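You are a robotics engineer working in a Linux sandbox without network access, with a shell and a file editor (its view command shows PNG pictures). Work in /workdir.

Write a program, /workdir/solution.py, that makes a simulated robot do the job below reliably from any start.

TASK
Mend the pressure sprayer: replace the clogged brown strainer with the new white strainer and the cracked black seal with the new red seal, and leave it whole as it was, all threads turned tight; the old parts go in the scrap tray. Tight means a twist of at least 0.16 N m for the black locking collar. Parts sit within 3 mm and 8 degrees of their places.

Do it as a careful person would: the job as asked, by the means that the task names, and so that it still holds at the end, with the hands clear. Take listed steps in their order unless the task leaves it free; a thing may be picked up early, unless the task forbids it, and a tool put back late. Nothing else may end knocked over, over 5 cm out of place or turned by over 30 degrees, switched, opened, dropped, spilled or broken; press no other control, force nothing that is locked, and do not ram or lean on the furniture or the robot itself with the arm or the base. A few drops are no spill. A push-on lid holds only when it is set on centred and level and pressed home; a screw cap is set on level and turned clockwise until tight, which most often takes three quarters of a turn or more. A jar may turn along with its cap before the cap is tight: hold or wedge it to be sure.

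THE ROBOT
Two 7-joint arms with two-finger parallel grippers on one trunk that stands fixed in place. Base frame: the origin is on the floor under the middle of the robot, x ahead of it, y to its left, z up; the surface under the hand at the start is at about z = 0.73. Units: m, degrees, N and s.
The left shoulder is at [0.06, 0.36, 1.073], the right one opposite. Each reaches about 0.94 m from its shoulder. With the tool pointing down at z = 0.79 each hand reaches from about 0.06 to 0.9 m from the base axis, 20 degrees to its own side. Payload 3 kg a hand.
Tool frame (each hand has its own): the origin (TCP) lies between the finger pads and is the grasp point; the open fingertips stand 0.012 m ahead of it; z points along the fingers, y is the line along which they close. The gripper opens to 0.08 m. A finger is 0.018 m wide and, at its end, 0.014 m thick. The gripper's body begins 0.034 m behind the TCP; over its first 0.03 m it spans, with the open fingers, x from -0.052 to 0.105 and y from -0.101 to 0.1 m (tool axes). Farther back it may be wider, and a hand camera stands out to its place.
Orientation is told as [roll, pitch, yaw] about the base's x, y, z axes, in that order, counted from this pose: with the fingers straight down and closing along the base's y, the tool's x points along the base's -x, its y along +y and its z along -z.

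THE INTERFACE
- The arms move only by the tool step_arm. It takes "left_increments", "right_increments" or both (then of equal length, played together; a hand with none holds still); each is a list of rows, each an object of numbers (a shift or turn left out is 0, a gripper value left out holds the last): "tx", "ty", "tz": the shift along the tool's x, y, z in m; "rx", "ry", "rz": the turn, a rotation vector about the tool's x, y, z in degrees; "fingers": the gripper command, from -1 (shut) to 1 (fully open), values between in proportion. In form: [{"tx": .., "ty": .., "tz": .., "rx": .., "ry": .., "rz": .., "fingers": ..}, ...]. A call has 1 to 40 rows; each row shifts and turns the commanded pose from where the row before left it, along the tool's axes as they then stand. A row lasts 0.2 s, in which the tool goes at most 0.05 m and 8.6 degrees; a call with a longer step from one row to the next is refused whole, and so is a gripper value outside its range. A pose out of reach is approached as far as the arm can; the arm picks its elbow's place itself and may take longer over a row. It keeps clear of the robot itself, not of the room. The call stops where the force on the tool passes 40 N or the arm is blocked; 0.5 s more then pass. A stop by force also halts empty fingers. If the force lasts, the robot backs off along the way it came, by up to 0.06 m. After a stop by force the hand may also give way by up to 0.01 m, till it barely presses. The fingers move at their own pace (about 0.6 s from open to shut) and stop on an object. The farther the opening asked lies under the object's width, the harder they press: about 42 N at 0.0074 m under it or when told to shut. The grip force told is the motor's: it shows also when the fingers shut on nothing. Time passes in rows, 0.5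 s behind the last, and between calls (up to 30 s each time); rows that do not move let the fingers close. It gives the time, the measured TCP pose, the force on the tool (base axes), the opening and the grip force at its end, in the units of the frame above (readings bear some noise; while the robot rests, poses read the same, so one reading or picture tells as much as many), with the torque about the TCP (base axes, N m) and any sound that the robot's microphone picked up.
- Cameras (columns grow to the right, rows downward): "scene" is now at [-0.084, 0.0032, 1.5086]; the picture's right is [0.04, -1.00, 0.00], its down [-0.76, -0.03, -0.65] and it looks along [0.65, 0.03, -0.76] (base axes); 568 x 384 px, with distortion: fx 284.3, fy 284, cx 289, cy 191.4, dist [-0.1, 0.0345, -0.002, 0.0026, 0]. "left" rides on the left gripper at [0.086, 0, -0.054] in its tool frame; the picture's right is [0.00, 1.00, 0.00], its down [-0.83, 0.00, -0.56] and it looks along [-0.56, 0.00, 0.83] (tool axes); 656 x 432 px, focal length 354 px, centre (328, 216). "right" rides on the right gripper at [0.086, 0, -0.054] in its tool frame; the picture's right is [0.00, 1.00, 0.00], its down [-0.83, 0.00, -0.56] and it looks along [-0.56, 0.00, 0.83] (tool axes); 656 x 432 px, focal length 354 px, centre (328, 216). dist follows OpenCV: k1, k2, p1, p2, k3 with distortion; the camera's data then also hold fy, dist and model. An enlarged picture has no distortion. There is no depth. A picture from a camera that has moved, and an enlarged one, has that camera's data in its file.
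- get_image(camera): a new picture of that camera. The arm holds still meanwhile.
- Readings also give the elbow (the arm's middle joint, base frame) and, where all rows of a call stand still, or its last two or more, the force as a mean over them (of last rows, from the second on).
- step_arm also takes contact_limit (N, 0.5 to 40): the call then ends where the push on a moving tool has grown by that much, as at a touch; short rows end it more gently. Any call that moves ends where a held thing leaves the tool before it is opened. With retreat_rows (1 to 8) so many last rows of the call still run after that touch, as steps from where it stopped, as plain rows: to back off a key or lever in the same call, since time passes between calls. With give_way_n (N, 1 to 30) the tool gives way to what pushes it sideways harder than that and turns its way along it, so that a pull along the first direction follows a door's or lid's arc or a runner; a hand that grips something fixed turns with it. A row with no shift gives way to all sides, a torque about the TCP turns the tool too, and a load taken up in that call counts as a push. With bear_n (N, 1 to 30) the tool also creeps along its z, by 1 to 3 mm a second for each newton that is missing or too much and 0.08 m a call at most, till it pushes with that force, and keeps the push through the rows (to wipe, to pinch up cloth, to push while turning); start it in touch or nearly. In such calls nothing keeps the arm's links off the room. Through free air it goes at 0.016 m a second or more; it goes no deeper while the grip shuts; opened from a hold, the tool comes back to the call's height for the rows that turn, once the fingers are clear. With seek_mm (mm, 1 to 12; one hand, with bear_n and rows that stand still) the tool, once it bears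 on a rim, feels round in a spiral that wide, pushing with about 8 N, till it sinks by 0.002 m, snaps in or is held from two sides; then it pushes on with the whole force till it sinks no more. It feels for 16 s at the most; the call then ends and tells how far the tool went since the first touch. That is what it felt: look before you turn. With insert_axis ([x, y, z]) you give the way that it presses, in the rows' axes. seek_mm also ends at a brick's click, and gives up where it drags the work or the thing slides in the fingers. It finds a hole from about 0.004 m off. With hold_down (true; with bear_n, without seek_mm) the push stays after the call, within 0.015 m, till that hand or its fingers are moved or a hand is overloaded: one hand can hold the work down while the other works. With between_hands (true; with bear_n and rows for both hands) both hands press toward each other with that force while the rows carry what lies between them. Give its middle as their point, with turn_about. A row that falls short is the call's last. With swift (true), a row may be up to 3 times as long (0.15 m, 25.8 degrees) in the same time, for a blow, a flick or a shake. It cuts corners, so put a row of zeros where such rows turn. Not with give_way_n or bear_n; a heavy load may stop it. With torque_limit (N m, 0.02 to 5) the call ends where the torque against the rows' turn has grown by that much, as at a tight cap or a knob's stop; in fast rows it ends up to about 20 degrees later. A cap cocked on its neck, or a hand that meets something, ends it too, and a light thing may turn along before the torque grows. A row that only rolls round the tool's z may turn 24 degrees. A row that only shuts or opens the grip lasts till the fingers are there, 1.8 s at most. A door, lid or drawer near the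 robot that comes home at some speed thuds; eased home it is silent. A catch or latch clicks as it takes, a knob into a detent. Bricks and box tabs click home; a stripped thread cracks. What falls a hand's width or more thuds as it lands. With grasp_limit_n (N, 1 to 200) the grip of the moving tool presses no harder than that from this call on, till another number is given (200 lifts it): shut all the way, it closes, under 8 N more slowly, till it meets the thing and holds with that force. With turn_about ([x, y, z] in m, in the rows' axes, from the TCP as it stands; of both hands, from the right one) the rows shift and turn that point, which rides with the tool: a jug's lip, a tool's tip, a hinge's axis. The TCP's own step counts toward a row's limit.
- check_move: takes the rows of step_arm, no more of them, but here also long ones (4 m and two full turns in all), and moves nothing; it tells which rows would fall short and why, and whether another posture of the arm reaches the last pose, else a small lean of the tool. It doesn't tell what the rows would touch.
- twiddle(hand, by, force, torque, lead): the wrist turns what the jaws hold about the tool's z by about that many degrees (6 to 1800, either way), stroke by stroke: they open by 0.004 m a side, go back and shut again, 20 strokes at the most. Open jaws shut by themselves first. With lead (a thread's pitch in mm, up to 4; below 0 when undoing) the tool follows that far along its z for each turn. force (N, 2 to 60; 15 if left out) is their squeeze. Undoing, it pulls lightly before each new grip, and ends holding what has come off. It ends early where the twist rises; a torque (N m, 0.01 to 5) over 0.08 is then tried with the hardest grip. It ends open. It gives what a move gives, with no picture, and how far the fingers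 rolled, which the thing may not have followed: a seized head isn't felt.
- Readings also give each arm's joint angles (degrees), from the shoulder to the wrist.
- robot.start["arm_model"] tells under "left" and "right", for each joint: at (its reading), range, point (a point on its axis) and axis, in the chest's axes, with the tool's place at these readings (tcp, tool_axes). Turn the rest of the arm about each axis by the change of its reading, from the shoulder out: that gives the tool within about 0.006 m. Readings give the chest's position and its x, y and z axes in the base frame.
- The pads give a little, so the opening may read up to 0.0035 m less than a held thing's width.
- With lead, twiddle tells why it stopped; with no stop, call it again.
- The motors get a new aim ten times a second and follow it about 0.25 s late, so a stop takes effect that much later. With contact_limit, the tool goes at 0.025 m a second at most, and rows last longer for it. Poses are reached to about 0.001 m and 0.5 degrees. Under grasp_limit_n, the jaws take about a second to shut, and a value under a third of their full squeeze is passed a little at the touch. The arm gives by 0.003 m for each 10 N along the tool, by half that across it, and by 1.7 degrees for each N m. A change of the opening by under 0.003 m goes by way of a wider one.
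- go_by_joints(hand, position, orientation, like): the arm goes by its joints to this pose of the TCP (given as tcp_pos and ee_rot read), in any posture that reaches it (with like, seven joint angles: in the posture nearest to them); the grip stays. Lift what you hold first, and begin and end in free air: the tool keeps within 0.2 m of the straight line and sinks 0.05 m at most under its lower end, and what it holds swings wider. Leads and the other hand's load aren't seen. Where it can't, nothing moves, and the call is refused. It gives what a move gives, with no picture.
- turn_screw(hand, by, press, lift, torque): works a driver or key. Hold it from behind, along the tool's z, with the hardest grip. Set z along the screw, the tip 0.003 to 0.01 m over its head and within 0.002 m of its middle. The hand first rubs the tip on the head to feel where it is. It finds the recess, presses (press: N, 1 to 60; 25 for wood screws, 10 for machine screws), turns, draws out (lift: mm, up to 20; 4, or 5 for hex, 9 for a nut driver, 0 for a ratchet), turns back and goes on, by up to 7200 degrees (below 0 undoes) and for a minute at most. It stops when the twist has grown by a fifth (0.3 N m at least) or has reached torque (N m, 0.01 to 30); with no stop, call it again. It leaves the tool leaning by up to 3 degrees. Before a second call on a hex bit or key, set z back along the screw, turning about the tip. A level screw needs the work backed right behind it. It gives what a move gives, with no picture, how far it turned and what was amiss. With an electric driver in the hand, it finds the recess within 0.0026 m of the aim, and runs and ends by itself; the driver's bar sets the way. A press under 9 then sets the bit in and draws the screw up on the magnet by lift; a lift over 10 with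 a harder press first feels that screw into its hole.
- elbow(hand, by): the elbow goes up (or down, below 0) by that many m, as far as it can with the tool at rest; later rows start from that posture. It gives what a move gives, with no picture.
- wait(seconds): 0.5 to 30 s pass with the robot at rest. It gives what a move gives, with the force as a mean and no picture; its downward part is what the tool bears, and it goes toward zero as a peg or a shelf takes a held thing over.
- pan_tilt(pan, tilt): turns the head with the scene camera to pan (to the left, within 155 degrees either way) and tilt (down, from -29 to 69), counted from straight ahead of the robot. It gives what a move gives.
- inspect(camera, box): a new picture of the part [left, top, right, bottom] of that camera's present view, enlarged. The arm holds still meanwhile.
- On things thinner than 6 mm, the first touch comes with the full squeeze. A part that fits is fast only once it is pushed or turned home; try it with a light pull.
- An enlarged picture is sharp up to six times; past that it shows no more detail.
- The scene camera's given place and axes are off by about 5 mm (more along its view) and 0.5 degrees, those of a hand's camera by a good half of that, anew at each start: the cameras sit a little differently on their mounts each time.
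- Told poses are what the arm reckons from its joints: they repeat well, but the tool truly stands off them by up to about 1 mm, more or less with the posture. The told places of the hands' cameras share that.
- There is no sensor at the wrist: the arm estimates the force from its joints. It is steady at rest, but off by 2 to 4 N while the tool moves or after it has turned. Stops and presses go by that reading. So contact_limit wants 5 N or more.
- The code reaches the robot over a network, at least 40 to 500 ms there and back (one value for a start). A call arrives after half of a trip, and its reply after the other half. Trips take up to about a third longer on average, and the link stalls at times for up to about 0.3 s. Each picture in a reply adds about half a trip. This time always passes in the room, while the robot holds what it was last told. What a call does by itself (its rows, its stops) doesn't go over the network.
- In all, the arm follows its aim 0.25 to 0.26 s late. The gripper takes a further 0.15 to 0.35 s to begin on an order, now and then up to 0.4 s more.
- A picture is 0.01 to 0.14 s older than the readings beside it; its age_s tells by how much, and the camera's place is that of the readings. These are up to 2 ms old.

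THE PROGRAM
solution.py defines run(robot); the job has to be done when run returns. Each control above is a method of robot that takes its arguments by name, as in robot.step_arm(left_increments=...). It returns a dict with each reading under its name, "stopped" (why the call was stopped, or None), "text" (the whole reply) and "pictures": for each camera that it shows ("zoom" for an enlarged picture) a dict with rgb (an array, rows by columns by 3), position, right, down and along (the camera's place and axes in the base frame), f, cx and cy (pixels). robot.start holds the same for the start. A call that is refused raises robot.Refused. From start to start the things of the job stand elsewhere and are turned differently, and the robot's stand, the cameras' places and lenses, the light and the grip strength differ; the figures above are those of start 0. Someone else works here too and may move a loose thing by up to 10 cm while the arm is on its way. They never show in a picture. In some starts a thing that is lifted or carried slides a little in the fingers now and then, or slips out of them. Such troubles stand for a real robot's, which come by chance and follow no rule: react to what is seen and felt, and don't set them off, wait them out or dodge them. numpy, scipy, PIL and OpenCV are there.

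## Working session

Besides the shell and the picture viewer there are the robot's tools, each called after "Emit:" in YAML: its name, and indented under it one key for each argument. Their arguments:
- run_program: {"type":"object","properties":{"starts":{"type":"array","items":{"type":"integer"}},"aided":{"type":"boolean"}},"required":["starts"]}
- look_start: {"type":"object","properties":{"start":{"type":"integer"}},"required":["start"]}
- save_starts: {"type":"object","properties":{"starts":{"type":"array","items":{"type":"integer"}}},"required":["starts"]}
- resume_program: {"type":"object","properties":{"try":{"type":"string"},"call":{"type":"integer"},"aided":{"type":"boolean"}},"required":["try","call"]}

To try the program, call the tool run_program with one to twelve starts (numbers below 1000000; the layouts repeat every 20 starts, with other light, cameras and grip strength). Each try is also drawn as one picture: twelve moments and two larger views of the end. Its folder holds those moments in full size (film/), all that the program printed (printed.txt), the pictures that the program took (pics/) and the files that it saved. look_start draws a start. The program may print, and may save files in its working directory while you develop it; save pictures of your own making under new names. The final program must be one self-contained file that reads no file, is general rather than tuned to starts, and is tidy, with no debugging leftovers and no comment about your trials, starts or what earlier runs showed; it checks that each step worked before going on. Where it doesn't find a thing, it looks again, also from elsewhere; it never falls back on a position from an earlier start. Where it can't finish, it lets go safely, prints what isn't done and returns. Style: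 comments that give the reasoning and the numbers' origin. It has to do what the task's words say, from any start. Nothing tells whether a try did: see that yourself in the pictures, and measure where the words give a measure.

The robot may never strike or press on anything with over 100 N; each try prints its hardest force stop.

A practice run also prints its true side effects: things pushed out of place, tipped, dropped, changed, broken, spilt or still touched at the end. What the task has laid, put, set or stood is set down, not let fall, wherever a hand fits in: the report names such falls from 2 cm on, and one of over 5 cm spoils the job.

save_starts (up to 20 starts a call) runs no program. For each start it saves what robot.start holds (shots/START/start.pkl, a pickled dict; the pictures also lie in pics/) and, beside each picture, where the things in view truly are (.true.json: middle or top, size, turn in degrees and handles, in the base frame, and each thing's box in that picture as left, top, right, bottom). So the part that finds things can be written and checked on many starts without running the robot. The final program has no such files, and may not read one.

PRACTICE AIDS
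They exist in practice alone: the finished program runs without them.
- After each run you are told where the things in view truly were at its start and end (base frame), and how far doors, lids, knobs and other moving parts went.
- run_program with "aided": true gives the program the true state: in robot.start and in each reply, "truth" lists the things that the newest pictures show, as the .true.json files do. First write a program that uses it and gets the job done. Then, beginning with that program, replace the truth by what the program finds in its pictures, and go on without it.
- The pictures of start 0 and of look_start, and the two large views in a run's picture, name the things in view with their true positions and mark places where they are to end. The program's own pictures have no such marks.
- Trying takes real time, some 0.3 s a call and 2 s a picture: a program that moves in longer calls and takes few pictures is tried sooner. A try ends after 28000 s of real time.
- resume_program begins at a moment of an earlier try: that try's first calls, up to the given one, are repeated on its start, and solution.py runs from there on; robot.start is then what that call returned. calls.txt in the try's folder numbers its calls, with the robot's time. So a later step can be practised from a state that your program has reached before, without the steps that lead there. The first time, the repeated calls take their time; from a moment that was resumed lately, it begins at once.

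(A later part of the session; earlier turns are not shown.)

```bash
cd /workdir && cat src/a_head.py src/b_shapes.py
```

```text
"""Mend the pressure sprayer: new strainer, new seal, old parts into the scrap tray.

The leaflet gives the stack on the tank's neck, from below: strainer, seal, pump, collar.
All four are turned parts, so one method finds them all: the edges of a solid of revolution
are fitted to the pictures. The fits have under a millimetre of play, so each hand's camera
is first calibrated on the sprayer, and each part is measured again as it sits in the fingers.

Units: m, degrees, N; tables of shapes are in mm.
"""
import contextlib
import functools
import itertools

import cv2
import numpy as np
from scipy import ndimage
from scipy.optimize import least_squares
from scipy.spatial.transform import Rotation

MM = 0.001
X, Y, UP = np.eye(3)


# ---------------------------------------------------------------------------- geometry

def unit(v):
    v = np.asarray(v, float)
    return v / np.maximum(np.linalg.norm(v, axis=-1, keepdims=True), 1e-12)


def spin(axis, degrees):
    """The matrix of a turn about an axis."""
    return Rotation.from_rotvec(unit(axis) * degrees, degrees=True).as_matrix()


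def rotvec(matrix):
    """The rotation vector of a matrix, in degrees."""
    return Rotation.from_matrix(matrix).as_rotvec(degrees=True)


def angle(a, b):
    return float(np.degrees(np.arccos(np.clip(unit(a) @ unit(b), -1, 1))))


def across(axis):
    """Two unit vectors square to the axis and to each other."""
    first = unit(np.cross(axis, X if abs(axis[0]) < 0.7 else Y))
    return first, np.cross(axis, first)


def swing(a, b):
    """The smallest turn that takes direction a to direction b."""
    normal = np.cross(a, b)
    return spin(normal if np.linalg.norm(normal) > 1e-9 else across(a)[0], angle(a, b))


def at_height(point, z):
    return np.array([point[0], point[1], z])


def apart(a, b):
    """The distance of two points as seen from above."""
    return float(np.hypot(a[0] - b[0], a[1] - b[1]))


class Pose:
    """Where a thing is: the middle of its foot and its axes (columns; z is its own 'up')."""

    def __init__(self, foot, axes=None):
        self.foot = np.array(foot, float)
        self.axes = np.eye(3) if axes is None else axes

    @property
    def up(self):
        return self.axes[:, 2]

    def at(self, height):
        return self.foot + self.up * height

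    def to_world(self, points):
        return points @ self.axes.T + self.foot

    def to_local(self, points):
        return (points - self.foot) @ self.axes

    def shifted(self, by):
        return Pose(self.foot + by, self.axes)

    def turned(self, turn, about):
        return Pose(about + turn @ (self.foot - about), turn @ self.axes)

    def inverse(self):
        return Pose(-self.foot @ self.axes, self.axes.T)

    def __matmul__(self, inner):
        return Pose(self.to_world(inner.foot), self.axes @ inner.axes)


class Turned:
    """A solid of revolution, given by its outline as (radius, height) in mm.

    The outline runs outward along the underside, up the outside and inward over the top.
    The corners listed in `faint` show no dependable line and are left out of the edges.
    """

    def __init__(self, outline, faint=()):
        self.outline = np.array(outline, float) * MM
        self.radius, self.height = self.outline.max(axis=0)
        self.middle = UP * (self.height + self.outline[:, 1].min()) / 2
        self.steps = np.roll(self.outline, -1, axis=0) - self.outline
        turn = np.linspace(0, 2 * np.pi, 48, endpoint=False)
        out = np.c_[np.cos(turn), np.sin(turn), 0 * turn]
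        rings = [r * out + z * UP for k, (r, z) in enumerate(self.outline) if r > 0 and k not in faint]
        self.rings = np.vstack(rings), np.tile(np.cross(UP, out), (len(rings), 1))

    def hides(self, points, eye):
        """Which points the solid hides from the eye: each ray is cut with each cone and disc."""
        ray = unit(eye - points)
        a = (ray[:, :2] ** 2).sum(1)[:, None]
        b = (ray[:, :2] * points[:, :2]).sum(1)[:, None]
        c = (points[:, :2] ** 2).sum(1)[:, None]
        z, rise = points[:, 2:], ray[:, 2:]
        (r0, z0), (dr, dz) = self.outline.T, self.steps.T
        flat = np.abs(dz) < 1e-9
        own = 0.7 * MM                      # a cut nearer than this is the point's own surface
        with np.errstate(all="ignore"):
            t = (z0 - z) / rise
            share = (np.sqrt(a * t * t + 2 * b * t + c) - r0) / dr
            hit = flat & (t > own) & (share >= 0) & (share <= 1)
            start, slope = r0 + dr / dz * (z - z0), dr / dz * rise
            qa, qb, qc = a - slope ** 2, b - start * slope, c - start ** 2
            for sign in (-1, 1):
                t = (-qb + sign * np.sqrt(qb * qb - qa * qc)) / qa
                share = (z + t * rise - z0) / dz
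                hit |= ~flat & (t > own) & (share >= 0) & (share <= 1)
        return hit.any(axis=1)

    def edges(self, eye):
        """Points and directions of the corner lines and silhouettes that the eye sees."""
        points, directions = [self.rings[0]], [self.rings[1]]
        far, bearing = np.hypot(eye[0], eye[1]) + 1e-9, np.arctan2(eye[1], eye[0])
        for (r, z), (dr, dz) in zip(self.outline, self.steps):
            if dz < 3 * MM:
                continue
            grazing = (r + dr / dz * (eye[2] - z)) / far
            if abs(grazing) < 1:
                count = int(np.ceil(dz / (3 * MM)))
                share = (np.arange(count)[:, None] + 0.5) / count
                for turn in bearing + np.arccos(grazing) * np.array([-1, 1]):
                    out = np.array([np.cos(turn), np.sin(turn), 0])
                    points.append((r + dr * share) * out + (z + dz * share) * UP)
                    directions.append(np.tile(unit(dr * out + dz * UP), (count, 1)))
        points, directions = np.vstack(points), np.vstack(directions)
        seen = ~self.hides(points, eye)
        return points[seen], directions[seen]

    def skin(self, low=-1.0, high=1.0, spacing=5 * MM):
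        """Points spread over the surface between two heights."""
        points = []
        for corner, step in zip(self.outline, self.steps):
            count = round(np.linalg.norm(step) / spacing + 0.2)
            for r, z in corner + step * (np.arange(count)[:, None] + 0.5) / max(count, 1):
                if r > 0 and low <= z <= high:
                    turn = np.linspace(0, 2 * np.pi, max(4, int(2 * np.pi * r / spacing)), endpoint=False)
                    points.append(np.c_[r * np.cos(turn), r * np.sin(turn), z + 0 * turn])
        return np.vstack(points)

    def lowest(self, pose):
        """The height of the solid's lowest point."""
        r, z = self.outline.T
        return pose.foot[2] + (z * pose.up[2] - r * np.hypot(*pose.up[:2])).min()


class Frame:
    """A thing known by straight edges, given as pairs of end points in mm."""

    def __init__(self, lines, spacing):
        points, directions = [], []
        for a, b in np.array(lines, float) * MM:
            count = int(np.linalg.norm(b - a) / spacing) + 1
            points.append(a + (b - a) * (np.arange(count)[:, None] + 0.5) / count)
            directions.append(np.tile(unit(b - a), (count, 1)))
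        self.lines = np.vstack(points), np.vstack(directions)
        self.middle = self.lines[0].mean(axis=0)

    def edges(self, _eye):
        return self.lines


# ---------------------------------------------------------------------------- the things
# Shapes as measured on enlarged pictures, with the 46 mm of the flanges for a scale.

NECK = Turned([(0, -20), (23, -20), (23, 0), (20.5, 0), (19.5, -1.5), (19.5, -19), (0, -19)], faint=(1, 5))
TANK = Turned([(0, -176), (44, -176), (44, -30), (23, -20), (23, 0), (19.5, 0), (19.5, -170), (0, -170)])
STRAINER = Turned([(0, 0), (16.7, 0), (18.5, 1.6), (18.5, 75), (23, 75), (23, 85), (17.5, 85), (16.5, 84),
                   (16.5, 2), (0, 2)], faint=(3, 8))
SEAL = Turned([(14, 0), (16, 0), (16, 4), (23, 4), (23, 12), (15, 12), (14, 11)], faint=(2,))
PUMP_TOP = [(13.6, 99), (5, 99), (5, 106), (14, 106), (15.5, 107.4), (15.5, 123), (12.6, 126), (0, 126)]
PUMP = Turned([(0, 0), (11.5, 0), (13.5, 2), (13.5, 78), (23, 78), (23, 81), (13.6, 81)] + PUMP_TOP,
              faint=(3, 6, 8, 9, 10))
COLLAR = Turned([(24.5, 0), (28.4, 0), (28.4, 37.2), (16.6, 37.2), (16.6, 32), (24.5, 32)], faint=(4, 5))
# The tight collar with the pump that stands out of it.
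HEAD = Turned([(0, 0), (28.4, 0), (28.4, 37.2), (16.6, 37.2), (16.6, 32), (13.6, 32)]
              + [(r, z - 49.1) for r, z in PUMP_TOP], faint=(4, 5, 7, 8, 9))
HEAD_SEAT = -10.9 * MM          # its foot against the neck's rim
PITCH = 4 * MM                  # of the collar's thread
THREAD = 10 * MM                # its length: two and a half turns

# The repair board, counted from the point of its top under the tank's axis.
NECK_HEIGHT = 176 * MM
BOARD_THICKNESS = 8 * MM
BOARD_CORNERS = np.array([(-160, -310, 0), (140, -310, 0), (140, 310, 0), (-160, 310, 0)])
BOARD = Frame(list(zip(BOARD_CORNERS, np.roll(BOARD_CORNERS, 1, axis=0))), 10 * MM)
STAND = Turned([(0, 0), (18, 0), (18, 45), (15, 45), (15, 1), (0, 1)], faint=(4,))      # the tube for the pump
STAND_PLACE = np.array([75, 175, 0]) * MM
# Boxes (low and high corner): tank, its corner stops, handle, wand, the pump's tube and a low ring.
FIXTURES = np.array([[(-46, -46, 0), (46, 46, 152)], [(-56, -56, 0), (56, 56, 25)],
                     [(-10, -93, 0), (10, 0, 165)], [(-9, 0, 0), (9, 107, 170)],
                     [(57, 157, 0), (93, 193, 45)], [(53, -197, 0), (97, -153, 16)]]) * MM
TALLEST = 0.26                  # over the board: the leaflet's top; nothing on the table is higher

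# The scrap tray, from the middle of its underside: the straight parts of its rim, its floor and walls.
TRAY = Frame([[(-72, s * y, 30), (72, s * y, 30)] for s in (-1, 1) for y in (57, 60)]
             + [[(s * x, -47, 30), (s * x, 47, 30)] for s in (-1, 1) for x in (82, 85)], 4 * MM)
TRAY_BOXES = np.array([[(-85, -60, 0), (85, 60, 4)], [(-85, -60, 0), (85, -55, 30)], [(-85, 55, 0), (85, 60, 30)],
                       [(-85, -60, 0), (-80, 60, 30)], [(80, -60, 0), (85, 60, 30)]]) * MM

# Colours as ranges of log(red / green), log(green / blue) and log(brightness), each less the
# board's own value in the same camera; that takes out the light and the camera's cast.
COLOURS = {"board": ((-0.05, 0.05), (-0.08, 0.1), (-1.6, 0.4)),
           "table": ((0.18, 0.36), (0.0, 0.24), (-2.5, -0.5)),
           "red": ((0.55, 3), (-0.2, 0.6), (-2.5, 1)),
           "yellow": ((0.05, 0.45), (0.55, 4), (-2.5, 1)),
           "brown": ((0.3, 0.6), (0.27, 0.7), (-2.5, 0.4)),
           "black": ((0.05, 0.21), (-0.12, 0.2), (-3, -0.1)),
           "white": ((0.04, 0.2), (-0.12, 0.12), (-0.6, 1.5))}


class Part:
    """A loose part of the sprayer. Lengths are given in mm, heights from the part's foot.

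    `tinted`: the height from which up it shows its colour. `lying`: its tilt on its side.
    `seat`: its foot's height over the neck's rim when it is in place.
    `rim`: the radius at which it is held from the top; the fingertips then reach down to `deep`,
    or to `shallow` where it sits on a part as wide as itself.
    `holds`: heights and radii at which it can be held from any other side.
    """

    def __init__(self, name, colour, shape, tinted, lying, seat, rim, deep, shallow, holds):
        self.name, self.colour, self.shape = name, colour, shape
        self.seat, self.rim, self.deep, self.shallow = seat * MM, rim * MM, deep * MM, shallow * MM
        self.holds = np.array(holds) * MM
        self.skin, self.tint = shape.skin(), shape.skin(low=tinted * MM)
        self.attitudes = [np.eye(3), spin(X, 180)] + [spin(UP, a) @ spin(X, lying) for a in range(0, 360, 10)]
        self.pose = None                    # where it was last seen at rest
        self.handled = False


def strainer(name, colour):
    return Part(name, colour, STRAINER, 75, 86.5, -75, 23, 72, 77, [(15, 18.5), (30, 18.5), (45, 18.5)])


def seal(name, colour):
    return Part(name, colour, SEAL, 0, 90, 6, 23, 2, 6, [(8, 23)])


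def pump():
    return Part("pump", "yellow", PUMP, 107, 83, -60, 15.5, 102, 102, [(35, 13.5), (55, 13.5)])


def collar():
    return Part("collar", "black", COLLAR, 0, 90, -10.9, 28.4, 23.5, 23.5, [(10, 28.4)])


def box_points(boxes, spacing):
    """Points spread over the faces of boxes."""
    points = []
    for low, high in boxes:
        lines = [np.linspace(a, b, int((b - a) / spacing) + 2) for a, b in zip(low, high)]
        grid = np.stack(np.meshgrid(*lines), axis=-1).reshape(-1, 3)
        points.append(grid[((grid == low) | (grid == high)).any(axis=1)])
    return np.vstack(points)


def box_distance(boxes, points):
    """The least distance between boxes and points."""
    outside = np.maximum(np.maximum(boxes[:, None, 0] - points, points - boxes[:, None, 1]), 0)
    return np.linalg.norm(outside, axis=2).min()
```

```bash
cd /workdir && cat src/c_vision.py
```

```text
# ---------------------------------------------------------------------------- pictures

USUAL_GREEN = (100, 107, 83)    # the board's colour in warm room light; it serves until the board is found


def sample(image, pixels):
    """An image's values at (column, row) places of any shape, interpolated."""
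    flat = pixels.reshape(-1, 2).astype(np.float32)
    count = len(flat)
    flat = np.pad(flat, ((0, -count % 1000 + 1000), (0, 0))).reshape(-1, 1000, 2)  # remap limits a side's length
    values = cv2.remap(image, flat, None, cv2.INTER_LINEAR, borderMode=cv2.BORDER_REPLICATE)
    return values.reshape(-1, *image.shape[2:])[:count].reshape(pixels.shape[:-1] + image.shape[2:])


def camera_of(picture):
    axes = np.column_stack([picture[k] for k in ("right", "down", "along")])
    return Pose(picture["position"], Rotation.from_matrix(axes).as_matrix())


class View:
    """A picture without distortion, with its camera (axes: right, down, along).

    `blinds` are boxes (pose, low corner, high corner) that block the sight, such as the fingers.
    `green` is the board's colour in this camera.
    """

    def __init__(self, picture, camera=None, blinds=(), green=USUAL_GREEN):
        self.rgb = picture["rgb"]
        self.green = np.array(green, float)
        self.camera = camera or camera_of(picture)
        self.f = picture["f"]
        self.centre = np.array([picture["cx"], picture["cy"]]) - 0.5    # told from the pixels' corners
        self.blinds = list(blinds)
        # In logarithms an edge is as strong in the shade as in the light; the offset tames the grain.
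        self.smooth = cv2.GaussianBlur(self.rgb.astype(np.float32), (0, 0), 0.8)
        self.log = np.log(self.smooth + 14)
        self.grains, self.masks = {}, {}

    def project(self, points):
        local = self.camera.to_local(points)
        return self.centre + self.f * local[..., :2] / np.maximum(local[..., 2:], 1e-3)

    def slopes(self, points):
        """How each point's pixel moves with the point (n x 2 x 3)."""
        local, axes = self.camera.to_local(points), self.camera.axes.T
        depth = local[:, 2, None, None]
        return self.f / depth * (axes[:2] - local[:, :2, None] / depth * axes[2])

    def scale(self, point):
        """Pixels per metre at a point."""
        return self.f / max(self.camera.to_local(point)[2], 0.02)

    def on_plane(self, pixels, z):
        rays = np.c_[(np.atleast_2d(pixels) - self.centre) / self.f, np.ones(len(np.atleast_2d(pixels)))]
        rays = rays @ self.camera.axes.T
        return self.camera.foot + rays * (z - self.camera.foot[2]) / np.minimum(rays[:, 2:], -1e-3)

    def sees(self, points, others=()):
        """Which points lie in the picture and are hidden by no blind and none of the other solids."""
        pixels, (rows, columns) = self.project(points), self.rgb.shape[:2]
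        seen = np.all((pixels > 2) & (pixels < [columns - 3, rows - 3]), axis=1)
        for pose, low, high in self.blinds:
            eye = pose.to_local(self.camera.foot)
            way = pose.to_local(points) - eye + 1e-12
            near, far = (low - eye) / way, (high - eye) / way
            enter, leave = np.minimum(near, far).max(axis=1), np.maximum(near, far).min(axis=1)
            seen &= ~((enter < leave) & (enter < 1) & (leave > 0))
        for shape, pose in others:
            seen &= ~shape.hides(pose.to_local(points), pose.to_local(self.camera.foot))
        return seen

    def outline(self, shape, pose, others=()):
        """A shape's visible edges: points, pixels and the edges' normals in the picture."""
        points, directions = shape.edges(pose.to_local(self.camera.foot))
        points, directions = pose.to_world(points), directions @ pose.axes.T
        seen = self.sees(points, others)
        points, directions = points[seen], directions[seen]
        along = unit(np.einsum("nij,nj->ni", self.slopes(points), directions))
        return points, self.project(points), along[:, ::-1] * [1, -1]

    def mask(self, colour):
        """1 where the picture has one of the COLOURS, else 0."""
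        if colour not in self.masks:
            image = np.log((cv2.GaussianBlur(self.smooth, (0, 0), 1) + 4) / (self.green + 4))
            values = np.dstack([image[..., 0] - image[..., 1], image[..., 1] - image[..., 2], image.mean(axis=2)])
            low, high = np.transpose(COLOURS[colour])
            self.masks[colour] = np.float32(((values > low) & (values < high)).all(axis=2))
        return self.masks[colour]

    def bare(self):
        """1 where the picture shows bare board or table; the seam between them and specks are closed."""
        mask = np.maximum(self.mask("board"), self.mask("table"))
        mask = cv2.morphologyEx(cv2.medianBlur(mask, 3), cv2.MORPH_OPEN, np.ones((5, 5)))
        return cv2.morphologyEx(mask, cv2.MORPH_CLOSE, np.ones((5, 5)))

    def tinted(self, part, pose, others=()):
        """The points of a part's coloured surface that are in sight."""
        points = pose.to_world(part.tint[~part.shape.hides(part.tint, pose.to_local(self.camera.foot))])
        return points[self.sees(points, others)]

    def shifted(self, points, shifts):
        """The points' pixels under each of many small shifts (shifts x points x 2)."""
        return self.project(points) + (shifts @ self.slopes(points).reshape(-1, 3).T).reshape(len(shifts), -1, 2)

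    def grain(self, blur):
        """The edges' directions as (cos, sin) of twice their angle, near 1 in length at any clear edge."""
        blur = 2 ** (round(2 * np.log2(max(blur, 0.7))) / 2)
        if blur not in self.grains:
            image = cv2.GaussianBlur(self.log, (0, 0), 0.6 * blur)
            gx, gy = (cv2.Sobel(image, cv2.CV_32F, i, 1 - i) / 8 for i in (1, 0))
            xx, yy, xy = (gx * gx).mean(2), (gy * gy).mean(2), (gx * gy).mean(2)
            floor = (0.03 / np.hypot(0.6 * blur, 1)) ** 2      # a step of some 8 % counts half
            self.grains[blur] = np.float32(np.dstack([xx - yy, 2 * xy]) / (xx + yy + floor)[..., None])
        return self.grains[blur]

    def nearest_edges(self, pixels, normals, reach):
        """How far along each normal the picture's edge lies (pixels), and how clear it is (0..1)."""
        reach = max(reach, 1.5)
        steps = np.arange(-np.ceil(2 * reach) - 3, np.ceil(2 * reach) + 4) / 2
        line = pixels[:, None] + steps[:, None] * normals[:, None]
        beside = normals[:, None, ::-1] * [1, -1]
        strips = np.array([sample(self.smooth, line + k * beside) for k in (-2, 0, 2)])
        strips /= strips.mean(axis=(0, 2), keepdims=True) + 14      # logarithms would draw edges to their dark side
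        profile = strips.mean(axis=0)
        slope = np.sqrt(((profile[:, 2:] - profile[:, :-2]) ** 2).mean(axis=2))
        askew = np.sqrt(((strips[2] - strips[0])[:, 2:-2] ** 2).mean(axis=2)) / 4
        before, peak, after, steps = slope[:, :-2], slope[:, 1:-1], slope[:, 2:], steps[2:-2]
        clear = peak ** 2 / (peak ** 2 + 0.02 ** 2 + (2 * askew) ** 2)
        clear *= (peak >= before) & (peak > after)
        best = np.argmax(clear * peak ** 0.3 * np.exp(-(steps / reach) ** 2), axis=1)
        before, peak, after, clear = (a[np.arange(len(a)), best] for a in (before, peak, after, clear))
        fine = 0.25 * (after - before) / np.maximum(2 * peak - before - after, 1e-9)
        return steps[best] + np.clip(fine, -0.5, 0.5), clear


def match(views, shape, pose, shifts, blur, others=()):
    """For each shift of a pose, how well the shape's edges run with the pictures' (0: chance, 1: all)."""
    total, count = np.zeros(len(shifts)), 20            # few edges in sight prove little
    for view in views:
        points, _, normals = view.outline(shape, pose, others)
        if len(points):
            points, (nx, ny) = points[::2], normals[::2].T
            grain = sample(view.grain(blur * view.scale(points[0])), view.shifted(points, shifts))
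            total += grain.reshape(len(shifts), -1) @ np.c_[nx * nx - ny * ny, 2 * nx * ny].ravel()
            count += len(points)
    return total / count


def lattice(reach, step):
    """Shifts that fill a box of the given half sizes."""
    lines = [np.arange(-int(r / step), int(r / step) + 1) * step for r in reach]
    return np.stack(np.meshgrid(*lines, indexing="ij"), axis=-1).reshape(-1, 3)


def best_match(views, shape, poses, shifts, blur, others=()):
    """The best of all the poses with all the shifts, as (score, pose)."""
    found = []
    for pose in poses:
        scores = match(views, shape, pose, shifts, blur, others)
        found.append((scores.max(), pose.shifted(shifts[scores.argmax()])))
    return max(found, key=lambda item: item[0])


class Fit:
    """A shape's pose refined on the edges of one or more pictures.

    `shift` (m) and `turn` (degrees) tell how far the pose may be off along and about each of the
    `axes`; they hold it where the pictures leave it open. `share` is the part of the expected edges
    that was found, and `weight` the inverse covariance of the place.
    """

    def __init__(self, views, shape, pose, shift, turn, others=(), reach=2 * MM, axes=np.eye(3), grade=0.2 * MM):
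        spread = np.r_[np.broadcast_to(shift, 3), np.radians(np.broadcast_to(turn, 3))]
        both = np.kron(np.eye(2), axes)
        prior = both @ np.diag(1 / np.maximum(spread, 1e-6) ** 2) @ both.T
        moved = np.zeros(6)
        for width in np.r_[np.geomspace(reach, 2.5 * grade, 6), [2.5 * grade] * 2]:
            middle = pose.to_world(shape.middle)
            normal, pull, found, self.count = prior.copy(), -prior @ moved, 0.0, 0
            for view in views:
                points, pixels, normals = view.outline(shape, pose, others)
                if not len(points):
                    continue
                scale = view.scale(middle)
                misses, clear = view.nearest_edges(pixels, normals, width * scale)
                rows = np.einsum("ni,nij->nj", normals, view.slopes(points))
                rows = np.c_[rows, np.cross(points - middle, rows)]
                noise = np.hypot(0.3, grade * scale)
                # Neighbouring edge points err together, so each counts as a quarter of a reading.
                weights = clear / (1 + (misses / max(0.5 * width * scale, 0.7)) ** 2) ** 2 / (4 * noise ** 2)
                normal += rows.T @ (rows * weights[:, None])
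                pull += rows.T @ (weights * misses)
                found += np.sum((clear > 0.4) & (np.abs(misses) < 2 * noise))
                self.count += len(points)
            step = np.linalg.solve(normal, pull)
            moved += step
            pose = pose.turned(Rotation.from_rotvec(step[3:]).as_matrix(), middle).shifted(step[:3])
        self.pose, self.share = pose, found / max(self.count, 40)
        self.weight = np.linalg.inv(np.linalg.inv(normal)[:3, :3])


def tint_share(views, part, pose, others=()):
    """The share of a part's coloured surface that shows its colour."""
    shown = [sample(view.mask(part.colour), view.project(view.tinted(part, pose, others))) for view in views]
    return np.concatenate(shown).sum() / max(sum(map(len, shown)), 5)


def leanings(pose, about, degrees):
    """A pose, and the same leant to eight sides by each of the angles."""
    first, second = across(pose.up)
    sides = [np.cos(a) * first + np.sin(a) * second for a in np.arange(8) * np.pi / 4]
    return [pose] + [pose.turned(spin(side, lean), about) for lean in degrees for side in sides]


def recognise(views, part, guess, reach, leans=(), others=()):
    """A part's pose near a guess, or None where the pictures do not show that part there."""
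    shape = part.shape
    poses = leanings(guess, guess.to_world(shape.middle), leans)
    _, pose = best_match(views, shape, poses, lattice(reach, 2 * MM), 1.2 * MM, others)
    poses = leanings(pose, pose.to_world(shape.middle), [4] if leans else [])
    _, pose = best_match(views, shape, poses, lattice([2 * MM] * 3, MM), 0.6 * MM, others)
    fit = Fit(views, shape, pose, 3 * MM, 5 if leans else 1, others)
    if fit.share > 0.45 and tint_share(views, part, fit.pose, others) > 0.4:
        return fit.pose
    return None
```

```bash
cd /workdir && cat src/d_hands.py src/e_bench.py
```

```text
# ---------------------------------------------------------------------------- the robot

FINGERS_DOWN = np.diag([-1.0, 1.0, -1.0])
FINGERTIP = 12 * MM             # ahead of the TCP
PAD = 9 * MM                    # half a side of the square pads, which end at the fingertips
PALM = 34 * MM                  # behind the TCP
WIDE_OPEN = 80 * MM
WHOLE = 10.0                    # a picture's size that asks for the camera's whole view


class Trouble(Exception):
    """A step cannot be finished."""


class Mishap(Exception):
    """A try at a step went wrong, and another may work."""


def tool_axes(yaw):
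    return spin(UP, yaw) @ FINGERS_DOWN


def grip_at(height, lean, turn):
    """The tool's pose in a part's axes, with the pads' middle at a height; at lean 0 it comes from the top."""
    axes = spin(UP, turn) @ spin(Y, lean) @ FINGERS_DOWN
    return Pose(UP * height - axes[:, 2] * (FINGERTIP - PAD), axes)


def top_grip(tips, lean, turn):
    """The same, given by the height that the pads' lowest corner reaches."""
    return grip_at(tips + PAD * (np.cos(np.radians(lean)) + abs(np.sin(np.radians(lean)))), lean, turn)


def opening(radius):
    """The opening that leaves 9 mm on each side of a part."""
    return min(2 * (radius + 9 * MM), WIDE_OPEN)


def hand_boxes(width):
    """The hand as boxes in the tool's axes: four for the fingers, then body, camera, its plug and wrist."""
    half = width / MM / 2
    finger = [[(-9.5, half, -6), (9.5, half + 14, 12)], [(-11, half, -34), (11, half + 25, -6)]]
    mirrored = [[(a[0], -b[1], a[2]), (b[0], -a[1], b[2])] for a, b in finger]
    return np.array(finger + mirrored + [
        [(-23, -102, -60), (23, 102, -34)], [(-32, -102, -110), (32, 102, -60)], [(23, -15, -100), (106, 15, -40)],
        [(-52, -22, -98), (-23, 22, -52)], [(-48, -48, -260), (48, 48, -110)]]) * MM


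@functools.lru_cache(maxsize=None)
def hand_points(width):
    boxes = hand_boxes(width)
    return np.vstack([box_points(boxes[:4], 7 * MM), box_points(boxes[4:], 15 * MM)])


def enlarge(robot, name, whole, point, size):
    """A picture `size` m high around a point of a camera's whole view; enlarged ones have no distortion."""
    limits = np.array(whole.rgb.shape[1::-1], float)
    half = np.clip(size * whole.scale(point) / limits[1], 1 / 6, 1) * limits / 2    # sharp up to six times
    middle = np.clip(whole.project(point), half, limits - half)
    box = [round(float(v)) for v in np.r_[middle - half, middle + half]]
    return robot.inspect(camera=name, box=box)["pictures"]["zoom"]


class Head:
    """The scene camera. It is off by some 15 mm at the table, so it only tells the hands where to look."""

    def __init__(self, robot):
        self.robot = robot
        self.whole = View(robot.start["pictures"]["scene"])
        self.green = USUAL_GREEN

    def turn(self, pan, tilt):
        self.robot.pan_tilt(pan=pan, tilt=tilt)
        self.whole = View(self.robot.get_image(camera="scene")["pictures"]["scene"])

    def look(self, point, size):
        return View(enlarge(self.robot, "scene", self.whole, point, size), green=self.green)


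class Hand:
    """One arm with its gripper and camera.

    `aim` is the commanded pose and `pose` the measured one; `part` is what it holds, and `grip`
    that part's pose in the tool's axes. `offset` makes up for this arm's error of reckoning.
    """

    def __init__(self, robot, name):
        self.robot, self.name = robot, name
        self.side = 1 if name == "left" else -1
        self.shoulder = np.array(robot.start["chest position"]) + [0.06, 0.36 * self.side, 0]
        self.offset = np.zeros(3)
        self.part = self.grip = None
        self.read(robot.start)
        self.aim, self.held_width = self.pose, 0.0
        self.lens = robot.start["pictures"][name]
        self.mount = self.pose.inverse() @ camera_of(self.lens)
        self.green = USUAL_GREEN
        # Out of the other arm's way and of the scene camera's sight of the board.
        self.home = Pose(self.shoulder + [0.3, 0.08 * self.side, 0.07], tool_axes(-30 * self.side))

    def read(self, reply):
        turn = Rotation.from_euler("xyz", reply[self.name + "_ee_rot"], degrees=True).as_matrix()
        self.pose = Pose(reply[self.name + "_tcp_pos"] + self.offset, turn @ FINGERS_DOWN)
        self.width = reply[self.name + "_gripper_width"]
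        self.stopped = reply["stopped"] or ""
        return reply

    def bearing(self, point):
        """The yaw at which the camera is on the shoulder's side of a point."""
        reach = point - self.shoulder
        return np.degrees(np.arctan2(reach[1], reach[0]))

    def easy_yaw(self, point):
        """The yaw at which the last joint (-209 to 119 degrees, mirrored on the left) is mid-range."""
        return self.bearing(point) - 45 * self.side

    def angles(self, pose):
        """A pose's tilt and yaw, counted so that no way between two poses crosses the last joint's stop."""
        tilt = swing(-UP, pose.up)
        easy = self.easy_yaw(pose.foot)
        yaw = rotvec(tilt.T @ pose.axes @ FINGERS_DOWN)[2]
        return np.r_[rotvec(tilt)[:2], (yaw - easy + 180) % 360 - 180 + easy]

    def twist(self, pose):
        """About how far the last joint is from mid-range at a pose."""
        return abs(self.angles(pose)[2] - self.easy_yaw(pose.foot))

    def roll_to(self, pose):
        return abs(self.angles(pose)[2] - self.angles(self.aim)[2])

    def wrist(self, pose):
        """The wrist's middle: by the arm's model 0.207 m behind the TCP and 0.088 m to the shoulder's side."""
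        behind = pose.at(-0.207)
        inward = self.shoulder - behind
        return behind + 0.088 * unit(inward - pose.up * (inward @ pose.up))

    def may_reach(self, pose):
        """A quick guess: upper arm and forearm span 0.72 m, and the last joint has 164 degrees each way."""
        return np.linalg.norm(self.wrist(pose) - self.shoulder) < 0.705 and self.twist(pose) < 145

    def reaches(self, *poses):
        rows = self.rows(poses, pace=0.15, turn=25)
        return "fall short" not in self.robot.check_move(**{self.name + "_increments": rows})["text"]

    def rows(self, poses, pace, turn=8.4, roll=20):
        """The rows from the aim through the poses; each goes `pace` m and `turn` (or, rolling, `roll`) degrees at most."""
        rows, last = [], self.aim
        for goal in poses:
            start, way = last.foot, goal.foot - last.foot
            first = self.angles(last)
            change = self.angles(goal) - first
            only_rolls = np.abs(change[:2]).max() < 1e-6 and np.linalg.norm(np.cross(way, goal.up)) < 1e-9
            turned = np.linalg.norm(change[:2]) + abs(change[2])
            count = int(np.ceil(max(np.linalg.norm(way) / pace, turned / (roll if only_rolls else turn)) - 1e-6))
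            for share in np.arange(1, count + 1) / max(count, 1):
                *tilt, yaw = first + change * share
                tilt = Rotation.from_rotvec([*tilt, 0], degrees=True).as_matrix()
                pose = Pose(start + way * share, tilt @ tool_axes(yaw))
                step = last.inverse() @ pose
                numbers = np.round(np.r_[step.foot, rotvec(step.axes)], 7).tolist()
                rows.append(dict(zip(("tx", "ty", "tz", "rx", "ry", "rz"), numbers)))
                last = pose
        return rows

    def play(self, rows, **options):
        """Run rows; False if they were stopped or fell short."""
        for first in range(0, len(rows), 40):
            reply = self.read(self.robot.step_arm(**{self.name + "_increments": rows[first:first + 40]}, **options))
            if self.stopped or "out of reach" in reply["text"]:
                return False
        return True

    def move(self, *poses, pace=0.045, roll=20, **options):
        """Go straight from pose to pose; False if the hand did not get there."""
        start = self.aim
        arrived = self.play(self.rows(poses, pace, roll=roll), **options)
        self.aim = poses[-1] if arrived else self.pose
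        if not arrived and "row's line" in self.stopped:        # a touch leaves the aim on its line
            way = unit(poses[-1].foot - start.foot)
            self.aim = start.shifted(way * (way @ (self.pose.foot - start.foot)))
        self.mind_part()
        return arrived

    def go(self, *poses, **options):
        """A move that has to arrive."""
        if not self.move(*poses, **options):
            raise Mishap(f"the {self.name} hand was held up on its way")

    def feel(self, way, limit=8, slow=6 * MM):
        """Shift until a touch; gives the length left over. The last `slow` m go at 10 mm a second."""
        goal = self.aim.shifted(way)
        length = np.linalg.norm(way)
        if length <= slow or self.move(goal.shifted(-unit(way) * slow), pace=5 * MM, contact_limit=limit):
            self.move(goal, pace=2 * MM, contact_limit=limit)
        return unit(way) @ (goal.foot - self.pose.foot)

    def rest(self, seconds=0.5):
        self.read(self.robot.wait(seconds=seconds))
        self.mind_part()

    def mind_part(self):
        if self.part and ("left the tool" in self.stopped or self.width < self.held_width - 12 * MM):
            name, self.part = self.part.name, None
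            raise Mishap(f"the {name} slipped out of the fingers")

    def open(self, width=WIDE_OPEN):
        self.play([{"fingers": 2 * min(float(width) / WIDE_OPEN, 1.0) - 1}])

    def shut(self, radius, squeeze=25):
        """Close the fingers; False unless they stop at that radius (the pads give up to 3.5 mm)."""
        self.play([{"fingers": -1}], grasp_limit_n=squeeze)
        return -4 * MM < self.width - 2 * radius < 3 * MM

    def hold(self, part, pose):
        """Note that the fingers hold a part, which is at that pose now."""
        self.part, self.grip, self.held_width = part, self.pose.inverse() @ pose, self.width
        self.grip.foot[1] -= self.grip.at(-self.grip.foot @ self.grip.up)[1]       # the fingers have centred it
        part.pose = None

    def release(self):
        """Let go of the part where it is."""
        self.part.pose, self.part = self.pose @ self.grip, None
        self.open(self.width + 14 * MM)

    def resting(self, axes, spot):
        """The tool's pose nearest to `axes` in which the held part would rest on a spot."""
        shape, up = self.part.shape, axes @ self.grip.up
        axes = swing(up, max((a[:, 2] for a in self.part.attitudes), key=lambda rest: rest @ up)) @ axes
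        held = Pose(np.zeros(3), axes) @ self.grip
        return Pose(spot - at_height(held.to_world(shape.middle), shape.lowest(held)), axes)

    def look(self, point, size):
        """An enlarged view around a point. The camera is placed by the tool's pose and the calibrated mount."""
        self.rest()
        camera = self.pose @ self.mount
        fingers = [(self.pose, low - MM, high + MM) for low, high in hand_boxes(self.width)[:4]]
        return View(enlarge(self.robot, self.name, View(self.lens, camera), point, size), camera, fingers, self.green)

    def check_grip(self, view, others=()):
        """Measure the held part anew: it may have slid down, or pivoted between the pads."""
        shape, held = self.part.shape, self.pose @ self.grip
        poses = [held.turned(spin(self.pose.axes[:, 1], a), self.pose.foot) for a in range(-15, 16, 3)]
        shifts = lattice((4 * MM, 0, 8 * MM), MM) @ self.pose.axes.T - 5 * MM * self.pose.up * self.pose.up[2]
        _, held = best_match([view], shape, poses, shifts, 0.7 * MM, others)
        fit = Fit([view], shape, held, (2 * MM, 0.5 * MM, 2 * MM), 3, others, axes=self.pose.axes)
        if fit.share > 0.4:
            self.grip = self.pose.inverse() @ fit.pose


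# ---------------------------------------------------------------------------- the work place

class Bench:
    """What is known of the work place: the board with the tank, the tray and the parts."""

    def __init__(self, board, parts):
        self.board, self.parts = board, parts
        self.tray = None

    @property
    def neck(self):
        """The middle of the neck's rim."""
        return Pose(self.board.at(NECK_HEIGHT))

    @property
    def stand(self):
        return Pose(self.board.to_world(STAND_PLACE))

    def seat(self, part):
        return self.neck.shifted(UP * part.seat)

    def stack(self):
        """The parts on the tank, from below."""
        return [p for p in self.parts if p.pose and apart(p.pose.foot, self.neck.foot) < 15 * MM]

    def on_board(self, points, margin=0.0):
        local = self.board.to_local(points)[..., :2]
        return np.all((local > BOARD_CORNERS[0, :2] * MM + margin) & (local < BOARD_CORNERS[2, :2] * MM - margin), axis=-1)

    def in_tray(self, points):
        if not self.tray:
            return np.zeros(points.shape[:-1], bool)
        return np.all(np.abs(self.tray.to_local(points)[..., :2]) < TRAY_BOXES[0, 1, :2], axis=-1)

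    def floor(self, points):
        """The height of the table, the board or the tray's floor under points."""
        return (self.board.foot[2] - BOARD_THICKNESS * ~self.on_board(points)
                + TRAY_BOXES[0, 1, 2] * self.in_tray(points))

    def solids(self, without=None):
        """The things that may hide a part."""
        parts = [(p.shape, p.pose) for p in self.parts if p.pose and p is not without]
        return [(TANK, self.neck), (STAND, self.stand)] + parts

    def green_in(self, view):
        """The board's colour in a view: that of the greener places where the board should be."""
        points = self.board.to_world(lattice((0.13, 0.3, 0), 0.01))
        points = points[view.sees(points, self.solids())]
        if len(points) < 300:
            return view.green
        colours = sample(view.smooth, view.project(points))
        greenness = colours[:, 1] / (colours[:, 0] + 1)
        return np.median(colours[greenness > np.percentile(greenness, 60)], axis=0)

    def spot(self, view, part, attitudes):
        """Where a view may show a part at rest, as (score, pose).

        Tile by tile, each attitude is tried at the places where the part's colour shows. Bare floor
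        around a find raises its score, which sets real parts apart from those printed on the leaflet.
        """
        shape, tile, found = part.shape, 0.06, []
        mask, bare = view.mask(part.colour), view.bare()
        shifts = lattice((tile / 2, tile / 2, 0), 3 * MM)
        around = np.array([spin(UP, a) @ X for a in range(0, 360, 15)]) * (shape.height / 2 + shape.radius)
        poses = [Pose(-axes @ shape.middle, axes) for axes in attitudes]
        poses = [pose.shifted(-UP * shape.lowest(pose)) for pose in poses]
        tints = np.array([pose.to_world(part.tint[::len(part.tint) // 12]) for pose in poses])
        centres = self.board.foot + lattice((0.37, 0.61, 0), tile)
        centres[:, 2] = self.floor(centres)
        for centre in centres[view.sees(centres)]:
            shown = sample(mask, view.shifted(centre + tints.reshape(-1, 3), shifts))
            fitting = shown.reshape(len(shifts), *tints.shape[:2]).mean(axis=2).T > 0.5
            tried = [best_match([view], shape, [pose.shifted(centre)], shifts[fits], 2 * MM)
                     for pose, fits in zip(poses, fitting) if fits.any()]
            for score, pose in sorted(tried, key=lambda item: -item[0])[:2]:
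                if score > 0.2:
                    pose = Fit([view], shape, pose, 3 * MM, 5, reach=4 * MM).pose
                    score = match([view], shape, pose, np.zeros((1, 3)), MM)[0]
                    score *= min(1.0, tint_share([view], part, pose) / 0.6)
                    found.append((score * (0.6 + 0.4 * sample(bare, view.project(pose.at(shape.height / 2) + around)).mean()), pose))
        return sorted(found, key=lambda item: -item[0])


class Room:
    """The free room around a point.

    A ray that ends on bare board or table has met nothing, and above it all is taken to be free.
    What no ray has cleared counts as filled, so things need not be known to be avoided.
    """

    CELL = 5 * MM
    REACH = 0.3                 # a leaning hand with its wrist

    def __init__(self, bench, views, centre, without=None):
        cells = centre + lattice((self.REACH + MM, self.REACH + MM, 0), self.CELL)
        size = (round(np.sqrt(len(cells))),) * 2
        cells[:, 2] = bench.board.foot[2]
        self.corner = cells[0]
        # Short of the board the table ends, so no ray can clear that side; only the robot is there.
        tops = np.where(bench.board.to_local(cells)[:, 0] < BOARD_CORNERS[0, 0] * MM, 0, TALLEST)
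        for view in views:
            bare = view.bare()
            for level in np.arange(0, TALLEST, 2 * self.CELL):
                unknown = np.flatnonzero(tops > level)
                points = cells[unknown] + UP * level
                tops[unknown[view.sees(points) & (sample(bare, view.project(points)) > 0.5)]] = level
        # Known things enter with their true heights; the slivers left around them are no things.
        known = [bench.board.to_world(box_points(FIXTURES, 4 * MM))]
        known += [bench.tray.to_world(box_points(TRAY_BOXES, 4 * MM))] if bench.tray else []
        known += [pose.to_world(shape.skin(spacing=3 * MM)) for shape, pose in bench.solids(without)]
        heights = self.relief(np.vstack(known), size)
        covered = heights > -1
        if without and without.pose:
            covered |= self.relief(without.pose.to_world(without.shape.skin(spacing=3 * MM)), size) > -1
        covered = ndimage.binary_dilation(ndimage.binary_fill_holes(covered))
        self.tops = np.maximum(ndimage.grey_opening(np.where(covered, 0, tops.reshape(size)), 2), heights)
        filled = np.arange(0, TALLEST + 0.1, self.CELL) < self.tops[..., None] + self.CELL / 2
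        filled &= self.tops[..., None] > self.CELL      # the floor itself is minded by its exact height
        self.distance = (ndimage.distance_transform_edt(~filled) - 0.5) * self.CELL

    def relief(self, points, size):
        """The highest of the points in each cell, or -1."""
        index = np.round((points - self.corner)[:, :2] / self.CELL).astype(int)
        inside = np.all((index >= 0) & (index < size), axis=1)
        heights = np.full(size, -1.0)
        np.maximum.at(heights, tuple(index[inside].T), points[inside, 2] - self.corner[2])
        return heights

    def clearance(self, points):
        """The least distance from the points to anything that stands on the floor."""
        return ndimage.map_coordinates(self.distance, ((points - self.corner) / self.CELL).T, order=1, mode="nearest").min()
```

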